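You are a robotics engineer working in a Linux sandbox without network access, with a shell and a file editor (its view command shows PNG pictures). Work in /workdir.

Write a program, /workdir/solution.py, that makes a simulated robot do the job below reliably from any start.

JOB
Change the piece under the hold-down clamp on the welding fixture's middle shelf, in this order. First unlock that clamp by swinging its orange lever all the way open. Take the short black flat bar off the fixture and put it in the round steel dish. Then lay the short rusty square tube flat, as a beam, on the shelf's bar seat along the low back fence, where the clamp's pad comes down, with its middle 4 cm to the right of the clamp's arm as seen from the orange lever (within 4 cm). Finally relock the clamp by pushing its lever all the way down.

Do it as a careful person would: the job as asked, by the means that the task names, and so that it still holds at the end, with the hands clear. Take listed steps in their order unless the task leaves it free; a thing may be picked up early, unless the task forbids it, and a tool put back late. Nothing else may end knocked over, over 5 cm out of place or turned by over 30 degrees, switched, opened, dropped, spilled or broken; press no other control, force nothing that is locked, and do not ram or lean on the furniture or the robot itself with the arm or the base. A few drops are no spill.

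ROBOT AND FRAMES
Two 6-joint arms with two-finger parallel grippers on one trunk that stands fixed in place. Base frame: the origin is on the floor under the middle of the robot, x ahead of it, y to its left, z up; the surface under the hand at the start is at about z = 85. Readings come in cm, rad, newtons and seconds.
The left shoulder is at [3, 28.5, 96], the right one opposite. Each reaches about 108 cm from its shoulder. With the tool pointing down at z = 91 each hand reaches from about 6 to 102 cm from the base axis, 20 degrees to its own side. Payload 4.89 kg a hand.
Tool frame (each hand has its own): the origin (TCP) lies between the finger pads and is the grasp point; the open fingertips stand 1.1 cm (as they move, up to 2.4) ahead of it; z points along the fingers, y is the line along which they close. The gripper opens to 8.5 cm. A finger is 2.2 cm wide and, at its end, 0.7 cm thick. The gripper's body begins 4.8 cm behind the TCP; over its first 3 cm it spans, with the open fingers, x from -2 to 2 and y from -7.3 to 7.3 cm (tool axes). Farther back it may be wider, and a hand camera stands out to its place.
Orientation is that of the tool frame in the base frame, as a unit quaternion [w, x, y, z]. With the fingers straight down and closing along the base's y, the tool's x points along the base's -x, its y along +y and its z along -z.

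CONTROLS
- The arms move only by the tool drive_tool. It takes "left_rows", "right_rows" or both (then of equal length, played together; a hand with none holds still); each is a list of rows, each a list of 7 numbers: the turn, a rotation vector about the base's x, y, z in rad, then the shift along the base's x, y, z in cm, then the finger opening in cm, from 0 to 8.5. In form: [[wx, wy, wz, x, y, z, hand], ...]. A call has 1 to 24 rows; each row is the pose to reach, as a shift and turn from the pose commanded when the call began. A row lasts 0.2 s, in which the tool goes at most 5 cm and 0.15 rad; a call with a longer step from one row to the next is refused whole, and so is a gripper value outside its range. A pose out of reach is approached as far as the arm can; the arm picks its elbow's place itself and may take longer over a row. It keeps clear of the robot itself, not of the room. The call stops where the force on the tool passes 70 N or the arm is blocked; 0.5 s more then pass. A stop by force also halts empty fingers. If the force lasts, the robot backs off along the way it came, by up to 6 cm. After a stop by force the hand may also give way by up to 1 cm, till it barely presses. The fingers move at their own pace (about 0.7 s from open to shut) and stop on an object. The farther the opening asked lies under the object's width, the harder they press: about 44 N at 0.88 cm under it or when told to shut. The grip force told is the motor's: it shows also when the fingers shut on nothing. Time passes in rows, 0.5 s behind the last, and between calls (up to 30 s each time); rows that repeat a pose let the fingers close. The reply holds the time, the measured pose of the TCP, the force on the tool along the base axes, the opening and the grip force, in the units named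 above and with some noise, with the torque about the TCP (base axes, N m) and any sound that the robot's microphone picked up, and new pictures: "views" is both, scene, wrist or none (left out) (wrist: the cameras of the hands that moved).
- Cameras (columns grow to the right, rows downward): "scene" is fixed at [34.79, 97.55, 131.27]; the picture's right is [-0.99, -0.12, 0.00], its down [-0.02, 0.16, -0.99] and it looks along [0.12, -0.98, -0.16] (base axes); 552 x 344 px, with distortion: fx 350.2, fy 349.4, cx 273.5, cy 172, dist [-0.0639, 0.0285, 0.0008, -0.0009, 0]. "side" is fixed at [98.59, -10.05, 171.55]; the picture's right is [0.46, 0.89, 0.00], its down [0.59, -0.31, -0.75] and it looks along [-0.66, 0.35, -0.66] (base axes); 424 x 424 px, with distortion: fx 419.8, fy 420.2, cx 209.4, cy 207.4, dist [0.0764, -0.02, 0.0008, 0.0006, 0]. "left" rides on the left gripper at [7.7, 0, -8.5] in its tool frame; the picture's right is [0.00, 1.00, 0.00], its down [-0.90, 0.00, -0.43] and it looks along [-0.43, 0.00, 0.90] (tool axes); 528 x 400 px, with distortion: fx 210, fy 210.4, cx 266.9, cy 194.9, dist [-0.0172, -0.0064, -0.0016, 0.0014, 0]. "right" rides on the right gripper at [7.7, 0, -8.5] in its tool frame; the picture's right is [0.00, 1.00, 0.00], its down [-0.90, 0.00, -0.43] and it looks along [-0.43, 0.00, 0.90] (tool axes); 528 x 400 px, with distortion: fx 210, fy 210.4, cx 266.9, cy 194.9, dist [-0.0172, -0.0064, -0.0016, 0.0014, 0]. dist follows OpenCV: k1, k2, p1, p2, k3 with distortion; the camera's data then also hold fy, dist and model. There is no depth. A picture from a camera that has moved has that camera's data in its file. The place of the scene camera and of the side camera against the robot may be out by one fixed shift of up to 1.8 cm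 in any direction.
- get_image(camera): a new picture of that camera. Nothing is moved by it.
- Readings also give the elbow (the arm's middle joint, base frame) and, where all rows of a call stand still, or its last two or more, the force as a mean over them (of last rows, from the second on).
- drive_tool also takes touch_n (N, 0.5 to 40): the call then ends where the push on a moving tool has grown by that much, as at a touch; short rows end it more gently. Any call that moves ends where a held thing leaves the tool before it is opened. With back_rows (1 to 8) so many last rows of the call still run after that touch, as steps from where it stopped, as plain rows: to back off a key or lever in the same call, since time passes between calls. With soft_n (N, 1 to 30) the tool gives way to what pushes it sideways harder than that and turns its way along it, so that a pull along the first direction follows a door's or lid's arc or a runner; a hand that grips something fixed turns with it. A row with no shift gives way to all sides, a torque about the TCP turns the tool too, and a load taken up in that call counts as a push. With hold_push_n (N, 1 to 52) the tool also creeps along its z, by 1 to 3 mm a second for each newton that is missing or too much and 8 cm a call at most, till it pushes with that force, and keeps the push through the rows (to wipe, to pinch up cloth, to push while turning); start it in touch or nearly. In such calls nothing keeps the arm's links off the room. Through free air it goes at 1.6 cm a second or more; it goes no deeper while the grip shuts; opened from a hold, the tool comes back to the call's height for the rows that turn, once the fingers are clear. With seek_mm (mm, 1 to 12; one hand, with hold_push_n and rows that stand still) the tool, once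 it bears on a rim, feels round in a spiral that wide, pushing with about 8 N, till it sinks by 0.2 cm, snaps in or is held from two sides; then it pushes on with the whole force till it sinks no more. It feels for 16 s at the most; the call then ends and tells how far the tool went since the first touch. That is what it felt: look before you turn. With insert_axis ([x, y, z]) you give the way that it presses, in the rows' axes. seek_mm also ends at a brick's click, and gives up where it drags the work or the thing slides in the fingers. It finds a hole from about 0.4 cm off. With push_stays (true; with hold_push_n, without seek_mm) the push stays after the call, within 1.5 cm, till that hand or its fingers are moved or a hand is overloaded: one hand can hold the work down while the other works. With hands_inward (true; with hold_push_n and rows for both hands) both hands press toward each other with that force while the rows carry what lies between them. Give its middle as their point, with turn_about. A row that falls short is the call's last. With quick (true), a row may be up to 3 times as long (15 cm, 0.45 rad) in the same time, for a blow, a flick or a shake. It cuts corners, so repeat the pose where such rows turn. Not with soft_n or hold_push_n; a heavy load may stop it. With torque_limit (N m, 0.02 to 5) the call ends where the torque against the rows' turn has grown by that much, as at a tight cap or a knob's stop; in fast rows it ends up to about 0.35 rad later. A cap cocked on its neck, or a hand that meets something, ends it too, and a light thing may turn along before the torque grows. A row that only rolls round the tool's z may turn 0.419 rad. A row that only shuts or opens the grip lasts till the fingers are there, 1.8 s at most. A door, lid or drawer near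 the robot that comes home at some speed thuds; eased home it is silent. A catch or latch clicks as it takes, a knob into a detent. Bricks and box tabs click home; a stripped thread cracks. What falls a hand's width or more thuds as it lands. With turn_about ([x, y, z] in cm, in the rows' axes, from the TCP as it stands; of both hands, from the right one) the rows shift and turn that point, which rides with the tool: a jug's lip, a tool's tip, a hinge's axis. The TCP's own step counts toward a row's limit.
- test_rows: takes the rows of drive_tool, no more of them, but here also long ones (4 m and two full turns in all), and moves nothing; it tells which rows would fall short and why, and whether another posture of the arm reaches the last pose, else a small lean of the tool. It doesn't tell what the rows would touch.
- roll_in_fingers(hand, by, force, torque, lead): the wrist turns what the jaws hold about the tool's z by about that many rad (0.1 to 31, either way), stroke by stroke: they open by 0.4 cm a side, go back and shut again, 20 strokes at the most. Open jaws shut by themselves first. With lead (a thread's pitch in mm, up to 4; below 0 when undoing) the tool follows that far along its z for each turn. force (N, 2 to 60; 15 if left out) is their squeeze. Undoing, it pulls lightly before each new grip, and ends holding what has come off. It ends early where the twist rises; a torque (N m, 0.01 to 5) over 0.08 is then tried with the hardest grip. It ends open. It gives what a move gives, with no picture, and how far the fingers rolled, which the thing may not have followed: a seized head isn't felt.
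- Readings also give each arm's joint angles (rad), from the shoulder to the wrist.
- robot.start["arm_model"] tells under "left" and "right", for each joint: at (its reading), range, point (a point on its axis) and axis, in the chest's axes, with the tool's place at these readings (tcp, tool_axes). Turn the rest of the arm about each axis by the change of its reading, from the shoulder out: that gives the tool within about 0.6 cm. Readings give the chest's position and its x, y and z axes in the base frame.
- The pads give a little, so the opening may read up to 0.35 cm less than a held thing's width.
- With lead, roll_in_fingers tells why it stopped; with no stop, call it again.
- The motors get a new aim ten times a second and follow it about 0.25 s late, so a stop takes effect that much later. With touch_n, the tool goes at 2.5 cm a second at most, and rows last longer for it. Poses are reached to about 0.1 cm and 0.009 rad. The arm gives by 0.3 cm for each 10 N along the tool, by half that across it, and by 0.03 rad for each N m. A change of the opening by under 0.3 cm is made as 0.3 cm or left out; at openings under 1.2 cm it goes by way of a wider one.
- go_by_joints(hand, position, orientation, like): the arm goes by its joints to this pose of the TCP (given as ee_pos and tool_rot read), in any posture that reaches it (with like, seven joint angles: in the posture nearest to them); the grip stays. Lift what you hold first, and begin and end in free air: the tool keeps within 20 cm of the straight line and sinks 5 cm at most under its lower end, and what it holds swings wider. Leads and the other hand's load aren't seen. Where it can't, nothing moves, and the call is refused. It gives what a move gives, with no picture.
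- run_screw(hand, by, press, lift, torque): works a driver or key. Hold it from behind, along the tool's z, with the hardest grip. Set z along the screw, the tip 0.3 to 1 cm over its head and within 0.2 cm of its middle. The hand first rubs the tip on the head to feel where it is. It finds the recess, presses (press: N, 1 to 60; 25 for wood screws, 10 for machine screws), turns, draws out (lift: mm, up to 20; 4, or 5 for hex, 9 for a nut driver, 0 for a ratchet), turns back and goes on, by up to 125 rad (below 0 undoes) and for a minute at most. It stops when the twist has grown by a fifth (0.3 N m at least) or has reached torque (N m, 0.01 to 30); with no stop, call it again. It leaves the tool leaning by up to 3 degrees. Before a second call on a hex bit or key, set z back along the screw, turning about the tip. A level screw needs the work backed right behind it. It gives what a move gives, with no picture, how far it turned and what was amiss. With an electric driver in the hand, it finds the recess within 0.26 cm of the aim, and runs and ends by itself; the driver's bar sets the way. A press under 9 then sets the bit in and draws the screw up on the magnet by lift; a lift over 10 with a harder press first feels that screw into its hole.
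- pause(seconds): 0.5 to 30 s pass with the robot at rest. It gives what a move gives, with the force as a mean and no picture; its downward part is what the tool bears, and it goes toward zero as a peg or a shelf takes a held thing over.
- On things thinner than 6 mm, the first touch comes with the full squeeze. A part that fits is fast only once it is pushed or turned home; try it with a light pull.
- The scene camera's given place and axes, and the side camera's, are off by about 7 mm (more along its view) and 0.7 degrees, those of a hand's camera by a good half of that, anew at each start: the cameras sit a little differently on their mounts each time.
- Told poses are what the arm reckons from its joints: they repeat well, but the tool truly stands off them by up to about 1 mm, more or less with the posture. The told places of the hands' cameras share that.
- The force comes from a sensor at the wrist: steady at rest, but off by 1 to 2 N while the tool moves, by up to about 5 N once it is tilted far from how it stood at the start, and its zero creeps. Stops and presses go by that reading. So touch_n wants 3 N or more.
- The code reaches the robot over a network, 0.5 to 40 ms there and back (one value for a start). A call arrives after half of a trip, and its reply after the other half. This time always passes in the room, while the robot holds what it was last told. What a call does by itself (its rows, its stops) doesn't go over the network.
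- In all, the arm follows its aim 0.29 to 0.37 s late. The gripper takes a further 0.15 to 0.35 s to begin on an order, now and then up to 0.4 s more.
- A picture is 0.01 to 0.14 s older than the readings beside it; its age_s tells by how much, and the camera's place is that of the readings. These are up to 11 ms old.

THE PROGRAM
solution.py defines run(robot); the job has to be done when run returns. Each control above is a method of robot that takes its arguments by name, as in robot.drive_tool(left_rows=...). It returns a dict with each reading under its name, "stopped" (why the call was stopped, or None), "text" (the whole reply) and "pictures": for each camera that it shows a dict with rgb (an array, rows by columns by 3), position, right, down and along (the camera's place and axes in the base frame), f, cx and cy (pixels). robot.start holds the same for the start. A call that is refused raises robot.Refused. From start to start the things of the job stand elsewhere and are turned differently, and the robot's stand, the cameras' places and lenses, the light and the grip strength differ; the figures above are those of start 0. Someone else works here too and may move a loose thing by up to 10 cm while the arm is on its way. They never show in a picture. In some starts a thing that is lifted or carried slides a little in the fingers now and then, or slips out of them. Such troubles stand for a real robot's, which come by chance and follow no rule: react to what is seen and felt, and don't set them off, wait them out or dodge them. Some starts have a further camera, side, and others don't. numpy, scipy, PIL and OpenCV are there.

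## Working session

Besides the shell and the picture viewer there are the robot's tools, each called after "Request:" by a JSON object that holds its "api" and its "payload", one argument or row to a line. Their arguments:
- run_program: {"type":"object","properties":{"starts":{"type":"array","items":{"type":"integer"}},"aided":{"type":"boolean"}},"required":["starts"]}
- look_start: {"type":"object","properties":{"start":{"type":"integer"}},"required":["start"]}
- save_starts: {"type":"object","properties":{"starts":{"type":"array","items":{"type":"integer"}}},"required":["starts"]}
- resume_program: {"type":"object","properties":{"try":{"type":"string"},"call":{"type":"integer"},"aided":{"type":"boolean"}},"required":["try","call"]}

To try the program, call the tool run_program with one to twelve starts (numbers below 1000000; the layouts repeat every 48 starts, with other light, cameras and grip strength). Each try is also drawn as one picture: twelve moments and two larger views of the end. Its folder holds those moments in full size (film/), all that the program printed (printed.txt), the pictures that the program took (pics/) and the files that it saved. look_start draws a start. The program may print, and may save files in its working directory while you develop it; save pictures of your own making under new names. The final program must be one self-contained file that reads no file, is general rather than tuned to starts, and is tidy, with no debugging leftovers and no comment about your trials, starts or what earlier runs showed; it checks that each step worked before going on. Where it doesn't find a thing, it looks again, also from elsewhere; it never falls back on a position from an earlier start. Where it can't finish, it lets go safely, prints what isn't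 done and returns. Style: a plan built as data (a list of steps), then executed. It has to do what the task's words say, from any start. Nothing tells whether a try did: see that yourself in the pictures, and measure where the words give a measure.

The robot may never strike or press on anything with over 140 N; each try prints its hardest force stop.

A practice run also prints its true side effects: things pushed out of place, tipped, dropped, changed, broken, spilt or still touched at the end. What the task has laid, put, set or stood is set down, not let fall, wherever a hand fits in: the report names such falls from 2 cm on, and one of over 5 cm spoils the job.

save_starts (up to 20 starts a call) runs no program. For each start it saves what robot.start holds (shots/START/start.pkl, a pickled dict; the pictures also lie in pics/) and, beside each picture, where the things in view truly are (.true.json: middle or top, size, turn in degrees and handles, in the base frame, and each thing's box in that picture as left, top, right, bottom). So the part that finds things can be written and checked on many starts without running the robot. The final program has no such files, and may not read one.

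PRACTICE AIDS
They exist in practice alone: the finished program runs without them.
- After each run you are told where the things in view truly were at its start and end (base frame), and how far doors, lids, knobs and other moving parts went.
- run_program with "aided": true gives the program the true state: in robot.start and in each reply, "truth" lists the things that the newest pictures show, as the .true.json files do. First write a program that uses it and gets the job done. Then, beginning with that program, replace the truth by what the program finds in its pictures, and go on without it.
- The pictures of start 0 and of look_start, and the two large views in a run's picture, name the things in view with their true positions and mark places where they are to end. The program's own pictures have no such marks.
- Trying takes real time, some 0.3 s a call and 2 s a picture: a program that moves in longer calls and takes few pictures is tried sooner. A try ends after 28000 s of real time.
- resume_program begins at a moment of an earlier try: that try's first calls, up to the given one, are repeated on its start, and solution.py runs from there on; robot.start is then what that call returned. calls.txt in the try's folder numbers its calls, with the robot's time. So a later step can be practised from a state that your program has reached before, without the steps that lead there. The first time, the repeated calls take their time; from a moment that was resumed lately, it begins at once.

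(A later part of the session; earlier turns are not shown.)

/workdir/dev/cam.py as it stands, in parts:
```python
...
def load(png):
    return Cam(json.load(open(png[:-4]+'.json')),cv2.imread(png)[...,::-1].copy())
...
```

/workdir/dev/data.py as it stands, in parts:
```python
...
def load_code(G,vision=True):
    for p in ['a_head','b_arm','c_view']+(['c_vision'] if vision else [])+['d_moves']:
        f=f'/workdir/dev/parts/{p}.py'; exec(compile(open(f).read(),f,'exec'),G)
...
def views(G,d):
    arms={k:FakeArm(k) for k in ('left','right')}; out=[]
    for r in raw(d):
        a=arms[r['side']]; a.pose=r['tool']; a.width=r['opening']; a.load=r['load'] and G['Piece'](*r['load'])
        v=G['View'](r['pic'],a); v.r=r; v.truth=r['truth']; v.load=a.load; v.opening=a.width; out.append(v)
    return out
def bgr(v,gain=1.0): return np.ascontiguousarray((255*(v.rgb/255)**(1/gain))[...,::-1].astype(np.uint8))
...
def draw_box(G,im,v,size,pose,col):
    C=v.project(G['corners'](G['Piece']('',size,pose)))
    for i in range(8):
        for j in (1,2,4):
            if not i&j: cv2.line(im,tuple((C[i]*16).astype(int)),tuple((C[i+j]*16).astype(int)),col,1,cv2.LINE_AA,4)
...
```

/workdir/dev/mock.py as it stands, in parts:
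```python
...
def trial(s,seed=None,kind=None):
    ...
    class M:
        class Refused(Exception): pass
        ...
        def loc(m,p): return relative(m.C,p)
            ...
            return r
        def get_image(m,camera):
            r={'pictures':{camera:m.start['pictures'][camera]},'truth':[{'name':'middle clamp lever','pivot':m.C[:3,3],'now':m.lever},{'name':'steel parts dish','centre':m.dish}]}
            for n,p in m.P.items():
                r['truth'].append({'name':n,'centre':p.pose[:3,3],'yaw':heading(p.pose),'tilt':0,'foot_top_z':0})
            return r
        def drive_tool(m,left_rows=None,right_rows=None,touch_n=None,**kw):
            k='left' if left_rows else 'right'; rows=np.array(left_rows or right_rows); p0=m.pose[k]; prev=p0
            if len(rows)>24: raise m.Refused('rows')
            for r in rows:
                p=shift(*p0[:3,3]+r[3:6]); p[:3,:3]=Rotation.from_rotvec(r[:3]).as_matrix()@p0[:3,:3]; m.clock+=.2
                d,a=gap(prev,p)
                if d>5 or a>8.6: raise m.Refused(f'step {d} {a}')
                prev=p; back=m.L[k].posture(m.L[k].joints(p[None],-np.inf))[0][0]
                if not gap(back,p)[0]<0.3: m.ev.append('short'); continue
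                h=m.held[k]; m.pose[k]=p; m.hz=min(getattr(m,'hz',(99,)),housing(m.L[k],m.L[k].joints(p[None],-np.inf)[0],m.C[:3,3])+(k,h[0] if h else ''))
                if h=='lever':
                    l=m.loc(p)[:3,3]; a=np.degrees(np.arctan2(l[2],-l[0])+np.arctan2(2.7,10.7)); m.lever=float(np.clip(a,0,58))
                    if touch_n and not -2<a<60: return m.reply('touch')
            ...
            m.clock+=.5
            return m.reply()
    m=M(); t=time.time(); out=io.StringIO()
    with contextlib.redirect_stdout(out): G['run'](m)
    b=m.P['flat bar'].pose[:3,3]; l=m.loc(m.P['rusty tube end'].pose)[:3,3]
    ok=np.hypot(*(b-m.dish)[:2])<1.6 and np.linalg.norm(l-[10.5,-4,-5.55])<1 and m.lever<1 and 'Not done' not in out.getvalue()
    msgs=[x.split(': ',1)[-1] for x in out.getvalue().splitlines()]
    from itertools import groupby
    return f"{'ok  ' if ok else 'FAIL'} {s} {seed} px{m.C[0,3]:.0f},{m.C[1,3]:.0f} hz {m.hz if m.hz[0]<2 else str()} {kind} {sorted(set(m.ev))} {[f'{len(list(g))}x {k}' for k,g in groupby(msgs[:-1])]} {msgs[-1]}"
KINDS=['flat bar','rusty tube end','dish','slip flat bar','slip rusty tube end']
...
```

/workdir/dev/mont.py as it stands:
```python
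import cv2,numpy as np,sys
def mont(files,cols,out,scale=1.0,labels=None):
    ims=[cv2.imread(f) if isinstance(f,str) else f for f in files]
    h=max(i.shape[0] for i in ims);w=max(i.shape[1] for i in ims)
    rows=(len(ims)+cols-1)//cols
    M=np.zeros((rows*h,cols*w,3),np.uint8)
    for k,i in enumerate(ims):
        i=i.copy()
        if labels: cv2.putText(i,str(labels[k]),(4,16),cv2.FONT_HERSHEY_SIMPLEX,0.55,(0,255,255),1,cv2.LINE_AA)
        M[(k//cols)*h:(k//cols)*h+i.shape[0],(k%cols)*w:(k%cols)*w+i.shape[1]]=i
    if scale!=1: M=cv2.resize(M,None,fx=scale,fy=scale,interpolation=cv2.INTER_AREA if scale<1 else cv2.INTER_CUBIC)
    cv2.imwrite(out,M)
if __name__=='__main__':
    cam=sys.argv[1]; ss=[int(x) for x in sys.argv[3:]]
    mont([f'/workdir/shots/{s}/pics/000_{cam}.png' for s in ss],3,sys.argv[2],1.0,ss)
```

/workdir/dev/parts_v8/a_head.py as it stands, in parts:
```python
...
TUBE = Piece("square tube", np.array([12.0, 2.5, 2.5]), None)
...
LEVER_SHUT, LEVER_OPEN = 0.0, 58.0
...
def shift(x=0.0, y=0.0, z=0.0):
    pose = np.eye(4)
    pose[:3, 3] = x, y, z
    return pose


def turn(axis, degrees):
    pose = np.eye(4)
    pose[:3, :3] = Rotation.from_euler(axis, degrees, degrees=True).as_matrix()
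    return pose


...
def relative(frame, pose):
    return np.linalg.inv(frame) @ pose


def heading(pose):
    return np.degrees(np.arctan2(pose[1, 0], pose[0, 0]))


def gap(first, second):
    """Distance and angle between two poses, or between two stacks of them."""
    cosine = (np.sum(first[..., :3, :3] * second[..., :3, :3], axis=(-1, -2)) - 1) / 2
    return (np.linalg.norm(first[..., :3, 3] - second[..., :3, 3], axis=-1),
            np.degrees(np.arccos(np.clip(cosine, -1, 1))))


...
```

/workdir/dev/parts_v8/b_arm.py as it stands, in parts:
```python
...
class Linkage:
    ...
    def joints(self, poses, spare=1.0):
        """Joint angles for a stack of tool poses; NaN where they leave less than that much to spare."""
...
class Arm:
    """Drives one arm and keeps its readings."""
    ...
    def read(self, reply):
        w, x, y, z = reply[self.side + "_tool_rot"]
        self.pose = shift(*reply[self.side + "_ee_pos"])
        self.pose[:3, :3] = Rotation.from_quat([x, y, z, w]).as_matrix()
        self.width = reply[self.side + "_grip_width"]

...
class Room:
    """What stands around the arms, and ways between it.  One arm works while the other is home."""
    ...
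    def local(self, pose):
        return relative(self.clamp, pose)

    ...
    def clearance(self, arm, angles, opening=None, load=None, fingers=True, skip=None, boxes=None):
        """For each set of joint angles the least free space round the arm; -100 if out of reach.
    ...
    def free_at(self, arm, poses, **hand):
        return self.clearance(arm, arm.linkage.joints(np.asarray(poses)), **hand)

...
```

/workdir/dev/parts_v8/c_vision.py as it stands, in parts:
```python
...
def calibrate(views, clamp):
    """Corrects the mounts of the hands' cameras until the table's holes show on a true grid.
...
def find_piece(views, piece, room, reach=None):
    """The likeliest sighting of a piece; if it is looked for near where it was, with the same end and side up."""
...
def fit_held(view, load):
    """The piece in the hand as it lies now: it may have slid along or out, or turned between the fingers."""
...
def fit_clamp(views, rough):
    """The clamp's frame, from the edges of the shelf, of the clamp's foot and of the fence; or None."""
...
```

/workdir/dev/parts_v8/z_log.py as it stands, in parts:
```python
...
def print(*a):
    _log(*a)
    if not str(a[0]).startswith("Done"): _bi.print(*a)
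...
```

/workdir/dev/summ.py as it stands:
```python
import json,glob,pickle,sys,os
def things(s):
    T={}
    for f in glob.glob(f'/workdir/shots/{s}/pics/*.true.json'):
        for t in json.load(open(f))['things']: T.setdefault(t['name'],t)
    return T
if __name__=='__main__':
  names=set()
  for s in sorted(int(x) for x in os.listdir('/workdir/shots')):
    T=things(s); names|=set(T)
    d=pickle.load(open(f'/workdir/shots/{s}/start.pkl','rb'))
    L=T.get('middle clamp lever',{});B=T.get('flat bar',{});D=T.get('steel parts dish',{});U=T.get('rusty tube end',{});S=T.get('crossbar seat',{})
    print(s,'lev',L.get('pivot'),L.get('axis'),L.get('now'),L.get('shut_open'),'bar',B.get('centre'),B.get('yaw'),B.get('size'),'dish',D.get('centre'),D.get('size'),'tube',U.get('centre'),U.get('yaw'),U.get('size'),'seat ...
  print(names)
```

View /workdir/runs/047_start1132/film.png

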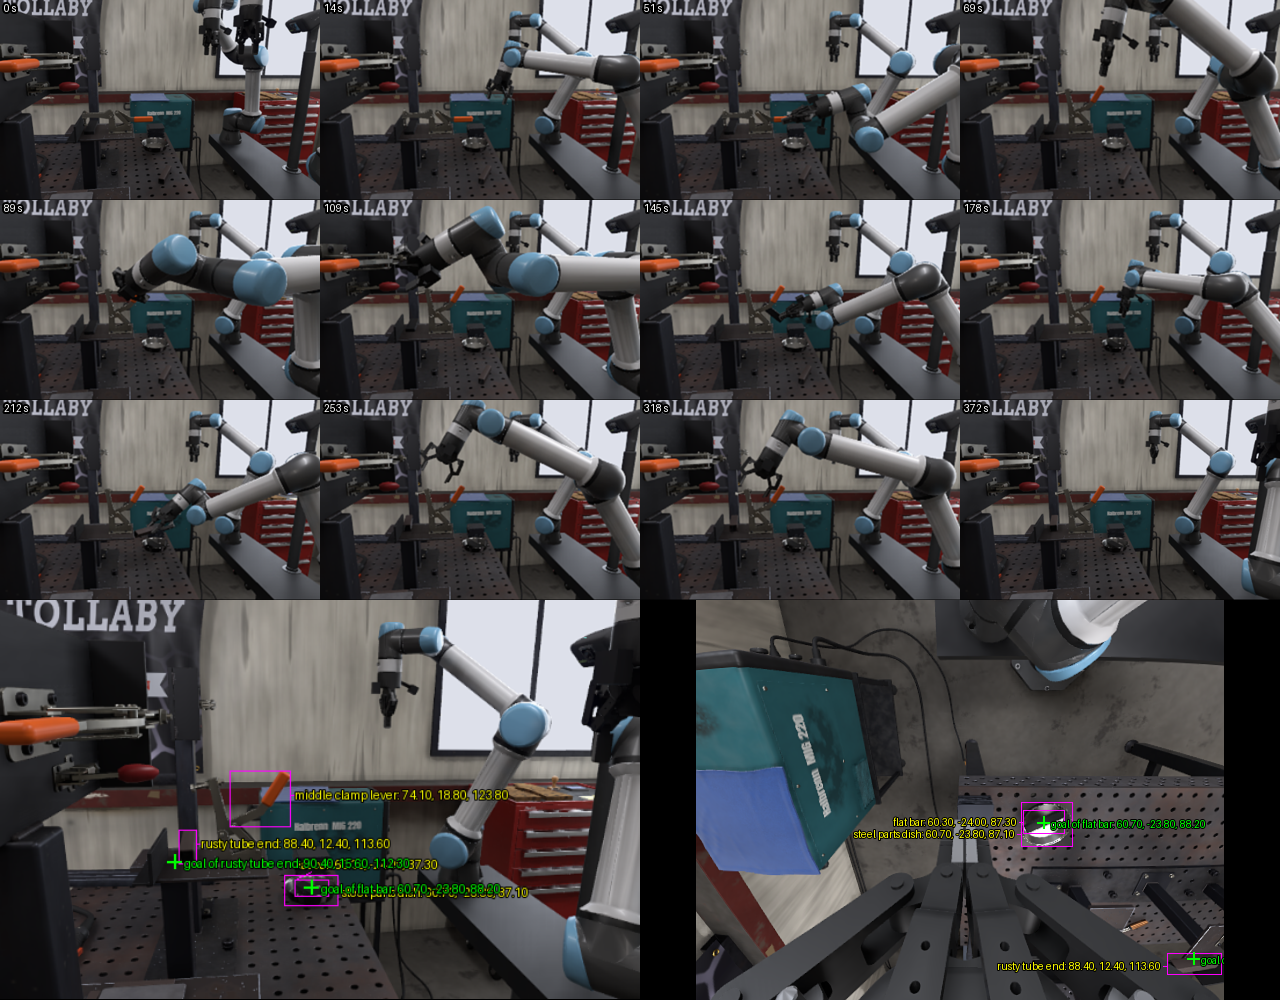

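```bash
cd /workdir && ls dev runs/047_start1132 | head -120; cat dev/data.py | head -60; cat dev/sh2.py; cat dev/ed.py
```

```text
dev:
base.py
boxes.py
build.py
cam.py
cands.pkl
cases.pkl
data.py
drop.sh
ed.py
feats.pkl
final_v1.py
final_v2.py
final_v8.py
held.pkl
kin.py
lg.sh
lifts.py
lint.py
lv.py
m1.png
m2.png
m3.png
mock.py
mont.py
offs.sh
parts
parts_v1
parts_v2
parts_v3
parts_v4
parts_v5
parts_v6
parts_v7_before
parts_v8
rel.py
s0_left.png
s0_right.png
s0_scene.png
s0_side.png
sh2.py
shelf.pkl
show.py
summ.py
t1.py
t10.py
t11.py
t12.py
t13.py
t14.py
t15.py
t16.py
t17.py
t18.py
t19.py
t2.py
t20.py
t21.py
t22.py
t23.py
t24.py
t25.py
t26.py
t27.py
t28.py
t29.py
t3.py
t30.py
t31.py
t32.py
t33.py
t34.py
t35.py
t36.py
t37.py
t38.py
t39.py
t4.py
t40.py
t41.py
t42.py
t43.py
t44.py
t5.py
t6.py
t7.py
t8.py
t9.py
t_kin.py
t_plan.py
tones.npy
v1.py
v2.py
v2_0.1.py
v2_0.16.py
v2_0.22.py
var.py
x_drag.py

runs/047_start1132:
calls.txt
film
film.png
log.txt
pics
printed.txt
solution.py
view_001.pkl
view_002.pkl
view_007.pkl
view_009.pkl
view_011.pkl
view_013.pkl
view_015.pkl
view_017.pkl
view_028.pkl
view_030.pkl
view_043.pkl
view_056.pkl
view_066.pkl
import pickle,glob,sys,os,re,numpy as np,cv2
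sys.path.insert(0,'/workdir/dev')
from mont import mont
np.set_printoptions(precision=2,suppress=True,linewidth=200)
def load_code(G,vision=True):
    for p in ['a_head','b_arm','c_view']+(['c_vision'] if vision else [])+['d_moves']:
        f=f'/workdir/dev/parts/{p}.py'; exec(compile(open(f).read(),f,'exec'),G)
def runs(pat='0'):
    return [d for d in sorted(glob.glob(f'/workdir/runs/{pat}*')) if glob.glob(d+'/view_*.pkl')]
def raw(d): return [pickle.load(open(f,'rb')) for f in sorted(glob.glob(d+'/view_*.pkl'))]
class FakeArm:
    def __init__(s,side): s.side=side; s.mount=np.eye(4); s.table_tone=np.array([4.5,.06])
def views(G,d):
    arms={k:FakeArm(k) for k in ('left','right')}; out=[]
    for r in raw(d):
        a=arms[r['side']]; a.pose=r['tool']; a.width=r['opening']; a.load=r['load'] and G['Piece'](*r['load'])
        v=G['View'](r['pic'],a); v.r=r; v.truth=r['truth']; v.load=a.load; v.opening=a.width; out.append(v)
    return out
def bgr(v,gain=1.0): return np.ascontiguousarray((255*(v.rgb/255)**(1/gain))[...,::-1].astype(np.uint8))
def pivot(V):
    for v in V:
        if 'middle clamp lever' in v.r['known']: return np.array(v.r['known']['middle clamp lever']['pivot'])
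def prepared(G,d):
    V=views(G,d); c=G['shift'](*pivot(V)); G['calibrate'](V[:5],c); return V,c
def true_pose(G,t): return G['shift'](*t['centre'])@G['turn']('z',t['yaw'])
def draw_box(G,im,v,size,pose,col):
    C=v.project(G['corners'](G['Piece']('',size,pose)))
    for i in range(8):
        for j in (1,2,4):
            if not i&j: cv2.line(im,tuple((C[i]*16).astype(int)),tuple((C[i+j]*16).astype(int)),col,1,cv2.LINE_AA,4)
def perr(G,pose,t):
    T=true_pose(G,t); e=G['relative'](T,pose); return np.array([*e[:3,3],(G['heading'](e)+90)%180-90])
def lazy(G,d):
    """calibrates on the first five views; returns the clamp, the raw records, and a maker of views"""
    arms={k:FakeArm(k) for k in ('left','right')}; R=raw(d)
    def make(r):
        a=arms[r['side']]; a.pose=r['tool']; a.width=r['opening']; a.load=r['load'] and G['Piece'](*r['load'])
        v=G['View'](r['pic'],a); v.r=r; v.truth=r['truth']; v.load=a.load; v.opening=a.width; return v
    c=G['shift'](*next(r['known']['middle clamp lever']['pivot'] for r in R if 'middle clamp lever' in r['known']))
    G['calibrate']([make(r) for r in R[:5]],c); return c,R,make
import sys; sys.path.insert(0,'/workdir/dev')
from data import *
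d='/workdir/runs/'+sys.argv[1]; V={r['call']:r for r in raw(d)}
sel=[min(V,key=lambda c:abs(c-int(x))) for x in sys.argv[2:]]
ims=[np.ascontiguousarray((255*(V[i]['pic']['rgb'][...,::-1]/255)**(1/1.4)).astype(np.uint8)) for i in sel]
mont(ims,min(2,len(ims)) if len(ims)<5 else 3,'/workdir/dev/m1.png',1.0,[f"{i} {V[i]['side']}" for i in sel])
def sub(f,a,b,n=1):
    p='/workdir/dev/parts/'+f+'.py'; s=open(p).read(); assert s.count(a)>=1,(f,a); open(p,'w').write(s.replace(a,b,n))
def cut(f,a,b,new):
    """replace from the start of a up to (not including) b"""
    p='/workdir/dev/parts/'+f+'.py'; s=open(p).read(); i=s.index(a); j=s.index(b,i+1) if b else len(s); open(p,'w').write(s[:i]+new+s[j:])
```

```bash
cd /workdir && export OMP_NUM_THREADS=1 OPENBLAS_NUM_THREADS=1 && cat > dev/t45.py <<'EOF'
import sys; sys.path.insert(0,'/workdir/dev')
from data import *
G={}; load_code(G); globals().update(G)
d='/workdir/runs/047_start1132'
V=views(G,d); c=shift(79.9,18.8,119.1); c=calibrate(V[:5],c); c=fit_clamp(V[5:7],c); print(c[:3,3],heading(c))
start=pickle.load(open('/workdir/shots/28/start.pkl','rb'))
class R: pass
r=R(); r.start=start
room=Room([Arm(r,'left'),Arm(r,'right')]); room.clamp=c; room.lever=LEVER_OPEN
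ims=[]
for v in V:
    k=v.r['call']
    if k==83:
        f=fit_held(v,v.load); print('held',relative(v.load.pose,f.pose)[:3,3],Rotation.from_matrix(relative(v.load.pose,f.pose)[:3,:3]).as_rotvec(degrees=True))
        im=bgr(v,1.5); draw_box(G,im,v,TUBE.size,v.tool@f.pose,(0,255,0)); ims.append(im); ims.append(bgr(v,1.5))
    if k in (96,98,100,113,115):
        s,p=find_piece([v],TUBE._replace(pose=c@shift(10,-6.5,-5.55)@turn('z',90)),room,10); print(k,s,room.local(p.pose)[:3,3],heading(room.local(p.pose)))
        if k in (96,113):
            im=bgr(v,1.5); draw_box(G,im,v,TUBE.size,p.pose,(0,255,0)); ims.append(im)
mont(ims,2,'/workdir/dev/m1.png',1.3,['83','83','96','113'])
# clearance at the poses of run 043
arm=room.arms[0]
for pos,q in (([69.4,16.67,126.81],[0.089,-0.437,0.847,-0.288]),([69.62,17.4,127.27],[0.109,-0.342,0.872,-0.333])):
    p=shift(*pos); p[:3,:3]=Rotation.from_quat(q[1:]+q[:1]).as_matrix()
    print('clearance open/shut',[room.free_at(arm,[p],opening=o)[0].round(2) for o in (8.5,0)])
EOF
python dev/t45.py
```

```text
[ 79.99  18.89 119.1 ] 0.16216293795097403
held [-0.01  0.   -0.23] [0.   3.22 0.  ]
96 0.496856662369406 [10.62 -6.77 -5.55] 95.63903288186009
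98 0.5512203589370045 [10.6  -6.89 -5.55] 96.05968688430283
100 0.4653444700455883 [10.53 -6.79 -5.55] 94.61026342018046
113 0.6605859290040855 [ 8.38 -6.41 -5.55] 94.69663147305101
115 0.5435362845716651 [ 8.41 -6.31 -5.55] 94.71379004103211
clearance open/shut [np.float64(2.11), np.float64(-0.17)]
clearance open/shut [np.float64(1.58), np.float64(-0.3)]
```

View /workdir/dev/m1.png

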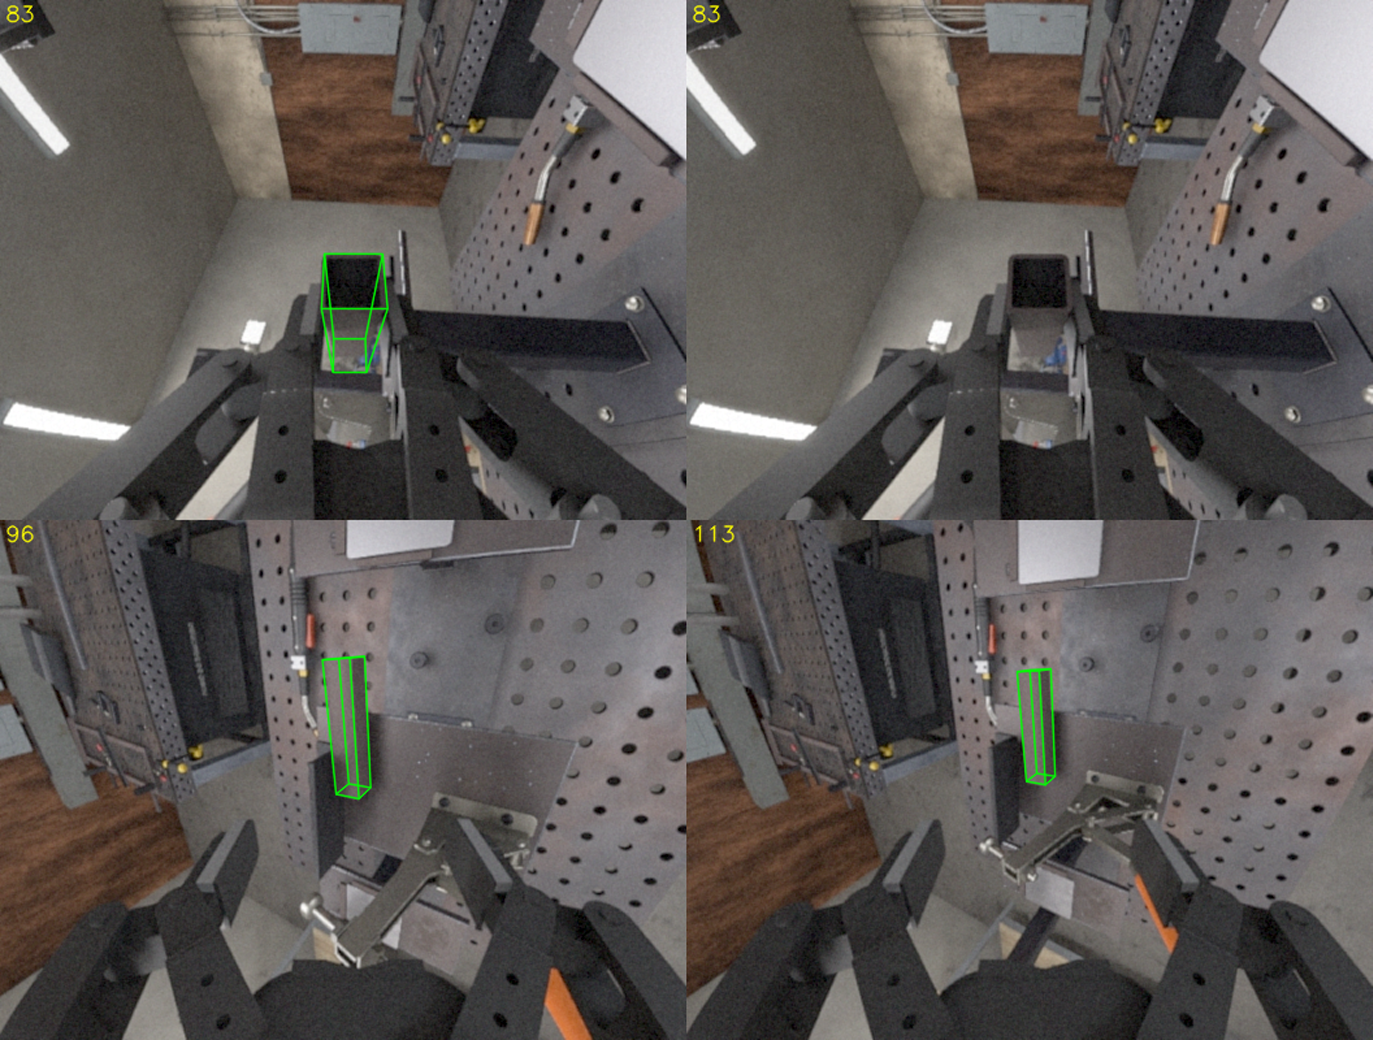

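```bash
cd /workdir/dev && export OMP_NUM_THREADS=1 OPENBLAS_NUM_THREADS=1 && grep -n "\.opening\|def travel\|best_push\|push_for" parts/*.py && cat build.py && cat parts/z_oracle.py && cat x_drag.py && cat parts/z_drop.py
```

```text
parts/b_arm.py:143:        self.aim, self.opening = self.pose, min(self.width, 8.5)
parts/b_arm.py:154:                 *(pose[:3, 3] - self.aim[:3, 3]).tolist(), float(self.opening)] for pose in poses]
parts/b_arm.py:209:        widening, self.opening = opening > self.opening, opening
parts/b_arm.py:344:        carried = hand_balls(max(arm.width, arm.opening) if opening is None else opening, fingers)
parts/b_arm.py:403:    def travel(self, arm, target):
parts/d_moves.py:142:    def best_push(self, piece, distance):
parts/e_eyes.py:48:            arm.opening = 8.5 if arm.load is None else arm.opening
parts/f_job.py:43:        arm.opening = 4.0
parts/f_job.py:69:        arm.opening = hold.width + TAKING_GAP
parts/f_job.py:100:        arm.opening = 0.0
parts/f_job.py:116:        arm.opening = 0.0
parts/f_job.py:203:    def bring(self, name, spots_for, push_for):
parts/f_job.py:213:        distance = push_for(piece, move) if self.room.on_shelf(piece.pose) else 0.0
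parts/f_job.py:214:        push = abs(distance) > 0.5 and planner.best_push(piece, np.clip(distance, -6, 6))
parts/z_drop.py:16:    self.opening = self.width + 1.5; _play0(self, [self.aim] * 4); self.opening = 0.0; _play0(self, [self.aim] * 5); self.aim = self.pose
parts/z_log.py:52:_wrap(Planner, "best_push", _pu)
parts/z_x.py:16:    self.opening = self.width + 1.5; _play0(self, [self.aim] * 4); self.opening = 0.0; _play0(self, [self.aim] * 5); self.aim = self.pose
import sys
mode=sys.argv[1]
P=['a_head','b_arm','c_view']+(['c_vision'] if mode!='oracle' else [])+['d_moves','e_eyes','f_job']
if mode!='final': P+=['z_log']
if mode=='oracle': P+=['z_oracle']
if mode=='check': P+=['z_check']
P+=sys.argv[2:]
s=''.join(open(f'/workdir/dev/parts/{p}.py').read() for p in P)
if mode=='oracle': s='CLEAR, FAINT = 0.36, 0.21\n'+s
if mode=='final': s=''.join(l for l in s.splitlines(True) if not l.lstrip().startswith('DEBUG'))
compile(s,'solution.py','exec'); open('/workdir/solution.py','w').write(s); print(len(s.splitlines()),'lines')


# ================= DEV ORACLE
def _seen(views, name):
    for v in views[::-1]:
        if name in getattr(v, "truth", {}): return v.truth[name]
def spot_clamp(views): return shift(*_T["middle clamp lever"]["pivot"]) if "middle clamp lever" in _T else None
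def calibrate(views, clamp): return clamp
def fit_clamp(views, rough): return rough
def fit_lever(views, clamp):
    t = _seen(views, "middle clamp lever"); _log("    lever", t and t["now"])
    if t is None: return None
    return LEVER_OPEN if t["now"] > 56 else LEVER_SHUT if t["now"] < 2 else t["now"]
def find_dish(views, room):
    t = _seen(views, "steel parts dish")
    return t and shift(*t["centre"][:2], TABLE_Z)
Sighting = namedtuple("Sighting", "score piece")
def likeliest(found): return max(found, key=lambda seen: seen.score, default=Sighting(0.0, None))
def sightings(views, piece, room, reach=None):
    r = _find_piece(views, piece, room); return [Sighting(1, r)] if r else []
def find_piece(views, piece, room, reach=None):
    r = _find_piece(views, piece, room, reach); return Sighting(1.0 * bool(r), r)
def _find_piece(views, piece, room, reach=None):
    guess = piece if reach else None
    t = _seen(views, _NAMES[piece.name]); _log("    true", piece.name, t and (_loc(shift(*t["centre"])), t["yaw"], t["tilt"]))
    if t is None: return None
    pose = shift(*t["centre"]) @ turn("z", t["yaw"])
    if piece.name == BAR.name and 70 < t["tilt"] < 110: pose = pose @ turn("x", 90)
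    if guess is not None:
        pose = min((pose @ turn("z", e) @ turn("x", r) for e in (0, 180) for r in ((0, 180) if piece.name == BAR.name else (0, 90, 180, 270))), key=lambda p: gap(p, guess.pose)[1])
    low = corners(piece._replace(pose=pose))[:, 2].min()
    for z in (85.0, 112.3):
        if abs(low - z) < 0.08: pose = resting(piece, pose, z)
    return piece._replace(pose=pose)
def fit_held(view, load):
    t = _seen([view], _NAMES[load.name])
    if t is None: _log("    held: not seen"); return load
    c = relative(view.tool, shift(*t["centre"]))[:3, 3]
    _log("    held", c, "nominal", load.pose[:3, 3], "yaw", t["yaw"], "tilt", t["tilt"], t["foot_top_z"])
    pose = load.pose.copy(); pose[[0, 2], 3] = c[[0, 2]]
    return load._replace(pose=pose)
import numpy as np
PUSH=20.0; STEP=np.array([-7.92,0.81,0.]); N=22
def run(robot):
    r=robot.start; print(r['left_ee_pos'],r['left_ft_force'],r['left_torque'])
    r=robot.drive_tool(left_rows=[[0,0,0,0,0,0,0]]*5,hold_push_n=PUSH,insert_axis=[0,0,-1]); print(r['left_ee_pos'],r['left_ft_force'],r['stopped'])
    rows=[[0,0,0,*(STEP*min(i+1,N)/N),0] for i in range(N+2)]
    r=robot.drive_tool(left_rows=rows,hold_push_n=PUSH,insert_axis=[0,0,-1],touch_n=35)
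    print(r['left_ee_pos'],r['left_ft_force'],r['stopped'])
    r=robot.drive_tool(left_rows=[[0,0,0,-.4*i,0,.5*i,0] for i in range(1,8)])
    print(r['left_ee_pos'],r['left_ft_force'])


# ================= DEV DROP: lets the piece fall once at a chosen point of its carry
_DROP = dict(DROPSPEC)
_play0 = Arm.play
def _play(self, poses, **options):
    if self.load is None or self.load.name not in _DROP or _ROOM[0].clamp is None or self.width < 1: return _play0(self, poses, **options)
    if not isinstance(_DROP[self.load.name], float):
        lo, hi = _DROP[self.load.name]; g = np.random.default_rng(int(abs(self.robot.start["left_ee_pos"][0] * 1e4 + self.robot.start["right_ee_pos"][1] * 1e2)))
        _DROP[self.load.name] = float(g.uniform(lo, hi))
    way = np.cumsum(gap(np.array([self.aim] + list(poses[:-1])), np.array(poses))[0]); left = _DROP[self.load.name]
    if way[-1] < left:
        _DROP[self.load.name] = float(left - way[-1]); return _play0(self, poses, **options)
    k = int(np.argmax(way >= left)); del _DROP[self.load.name]
    _play0(self, poses[:k + 1]); _log("    INJECT drop of", self.load.name, "at", _loc(self.pose @ self.load.pose))
    self.opening = self.width + 1.5; _play0(self, [self.aim] * 4); self.opening = 0.0; _play0(self, [self.aim] * 5); self.aim = self.pose
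    return "the held thing left the tool"
Arm.play = _play
```

```bash
cd /workdir/dev && export OMP_NUM_THREADS=1 OPENBLAS_NUM_THREADS=1 && python - <<'EOF'
s=open('mock.py').read()
s=s.replace("""            if len(rows)>24: raise m.Refused('rows')
""","""            if len(rows)>24: raise m.Refused('rows')
            m.audit(k,rows,p0,touch_n)
""")
s=s.replace("""        def get_image(m,camera):""","""        def audit(m,k,rows,p0,touch_n):
            'true clearance along free-air moves, with the fingers as they really are'
            room=G['_ROOM'][0]
            if touch_n or room.clamp is None or np.abs(rows[:,3:6]).max()<2: return
            P=[p0]
            for r in rows:
                p=shift(*p0[:3,3]+r[3:6]); p[:3,:3]=Rotation.from_rotvec(r[:3]).as_matrix()@p0[:3,:3]; P+=list(G['between'](P[-1],p,[.25,.5,.75,1]))
            arm=room.arms[k=='right']; o=m.w[k] if m.held[k] else rows[-1][6]; A=arm.linkage.joints(np.array(P),-np.inf)
            c=room.clearance(arm,A,opening=o,load=arm.load); far=np.minimum(gap(np.array(P),P[0])[0],gap(np.array(P),P[-1])[0])
            i=c.argmin(); m.fc=min(getattr(m,'fc',(99,)),(round(float(c[i]),2),m.loc(P[i])[:3,3].round().tolist(),round(float(o),1),bool(arm.load),round(float(far[i]),1)))
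        def get_image(m,camera):""")
s=s.replace("hz {m.hz if m.hz[0]<2 else str()}","hz {m.hz if m.hz[0]<1 else str()} fc {m.fc if m.fc[0]<0.6 else str()}")
open('mock.py','w').write(s)
EOF
time PARTS=parts_v8 python mock.py none 0 2>&1 | cut -c1-220
```

```text
ok   0 0 px55,19 hz  fc  None [] [] clock 213.99999999999696 calls 106 cpu 12.4
ok   1 0 px55,14 hz  fc  None [] [] clock 207.2999999999973 calls 107 cpu 11.9
ok   2 0 px65,24 hz  fc  None [] [] clock 209.89999999999725 calls 107 cpu 10.4
ok   3 0 px85,14 hz (np.float64(0.83), [-5.6, -6.1, -7.6], np.float64(-5.3), np.float64(6.9), 'left', 'flat bar') fc  None [] [] clock 288.69999999999357 calls 128 cpu 16.7
ok   4 0 px55,24 hz  fc  None [] [] clock 207.79999999999728 calls 106 cpu 12.2
ok   5 0 px75,14 hz  fc  None [] [] clock 287.99999999999363 calls 131 cpu 20.8
ok   6 0 px80,19 hz (np.float64(0.82), [-5.6, -7.8, -7.6], np.float64(-5.3), np.float64(6.9), 'left', 'flat bar') fc  None [] [] clock 286.2999999999937 calls 131 cpu 17.1
ok   7 0 px55,24 hz  fc  None [] [] clock 218.3999999999968 calls 110 cpu 14.2
ok   8 0 px50,24 hz  fc  None [] [] clock 208.09999999999724 calls 105 cpu 12.9
ok   9 0 px60,19 hz  fc  None [] [] clock 201.1999999999976 calls 104 cpu 13.7
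ok   10 0 px50,19 hz  fc  None [] [] clock 198.29999999999777 calls 105 cpu 14.1
ok   11 0 px70,19 hz  fc  None [] [] clock 212.89999999999708 calls 109 cpu 13.6
ok   12 0 px70,19 hz  fc  None [] [] clock 212.899999999997 calls 107 cpu 12.3
ok   13 0 px70,9 hz  fc  None ['short'] [] clock 263.1999999999948 calls 124 cpu 19.2
ok   14 0 px55,14 hz  fc  None [] [] clock 205.49999999999739 calls 105 cpu 12.6
ok   15 0 px70,19 hz  fc  None [] [] clock 206.99999999999733 calls 106 cpu 11.2
ok   16 0 px55,24 hz  fc  None [] [] clock 200.79999999999765 calls 104 cpu 11.7
ok   17 0 px50,24 hz  fc  None [] [] clock 218.8999999999967 calls 107 cpu 11.3
ok   18 0 px80,29 hz (np.float64(0.77), [-5.6, -3.3, -7.6], np.float64(-5.6), np.float64(6.8), 'left', 'rusty tube end') fc  None [] [] clock 252.79999999999532 calls 124 cpu 13.8
ok   19 0 px60,29 hz  fc  None [] [] clock 198.09999999999772 calls 103 cpu 12.6
ok   20 0 px55,14 hz  fc  None [] [] clock 211.79999999999714 calls 110 cpu 11.6
ok   21 0 px50,19 hz  fc  None [] [] clock 202.49999999999758 calls 107 cpu 13.3
ok   22 0 px70,19 hz  fc  None [] [] clock 205.79999999999737 calls 104 cpu 12.3
ok   23 0 px65,24 hz  fc  None [] [] clock 204.99999999999744 calls 106 cpu 10.7
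ok   24 0 px50,19 hz  fc  None [] [] clock 214.79999999999697 calls 110 cpu 12.9
ok   25 0 px55,24 hz  fc  None [] [] clock 211.59999999999718 calls 108 cpu 13.2
ok   26 0 px55,24 hz  fc  None [] [] clock 195.4999999999979 calls 103 cpu 13.5
ok   27 0 px50,19 hz  fc  None [] [] clock 209.19999999999723 calls 108 cpu 14.0
ok   28 0 px80,19 hz (np.float64(0.83), [-5.6, -7.8, -7.6], np.float64(-5.3), np.float64(6.9), 'left', 'flat bar') fc  None [] [] clock 279.0999999999941 calls 129 cpu 15.6
ok   29 0 px65,14 hz  fc  None [] [] clock 207.89999999999728 calls 105 cpu 11.5
ok   30 0 px50,19 hz  fc  None [] [] clock 205.8999999999974 calls 107 cpu 11.4
ok   31 0 px55,24 hz  fc  None [] [] clock 223.49999999999648 calls 109 cpu 12.9
ok   32 0 px50,19 hz  fc  None [] [] clock 214.79999999999706 calls 108 cpu 13.2
ok   33 0 px55,19 hz  fc  None [] [] clock 203.19999999999752 calls 106 cpu 13.6
ok   34 0 px50,19 hz  fc  None [] [] clock 204.29999999999745 calls 107 cpu 13.3
ok   35 0 px60,19 hz  fc  None [] [] clock 209.4999999999972 calls 107 cpu 13.3
ok   36 0 px55,14 hz  fc  None [] [] clock 204.19999999999746 calls 108 cpu 11.2
ok   37 0 px50,9 hz  fc  None [] [] clock 212.39999999999708 calls 110 cpu 14.9
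ok   38 0 px55,19 hz  fc  None [] [] clock 202.69999999999754 calls 105 cpu 13.4
ok   39 0 px50,19 hz  fc  None [] [] clock 205.29999999999742 calls 107 cpu 14.2
ok   40 0 px85,14 hz (np.float64(0.83), [-5.6, -6.1, -7.6], np.float64(-5.3), np.float64(6.9), 'left', 'flat bar') fc  None [] [] clock 290.6999999999934 calls 128 cpu 18.1
ok   41 0 px55,24 hz  fc  None [] [] clock 231.49999999999628 calls 113 cpu 15.7
ok   42 0 px55,24 hz  fc  None [] [] clock 201.69999999999757 calls 107 cpu 11.3
ok   43 0 px70,19 hz  fc  None [] [] clock 211.39999999999714 calls 108 cpu 11.4
ok   44 0 px55,14 hz  fc  None [] [] clock 204.39999999999748 calls 106 cpu 13.8
ok   45 0 px50,19 hz  fc  None [] [] clock 199.6999999999977 calls 105 cpu 13.3
ok   46 0 px80,19 hz (np.float64(0.82), [-5.6, -7.8, -7.6], np.float64(-5.3), np.float64(6.9), 'left', 'flat bar') fc  None [] [] clock 278.99999999999415 calls 128 cpu 14.7
ok   47 0 px50,19 hz  fc  None [] [] clock 264.99999999999466 calls 125 cpu 17.3
real	5m35.762s
user	10m33.888s
sys	0m18.466s
```

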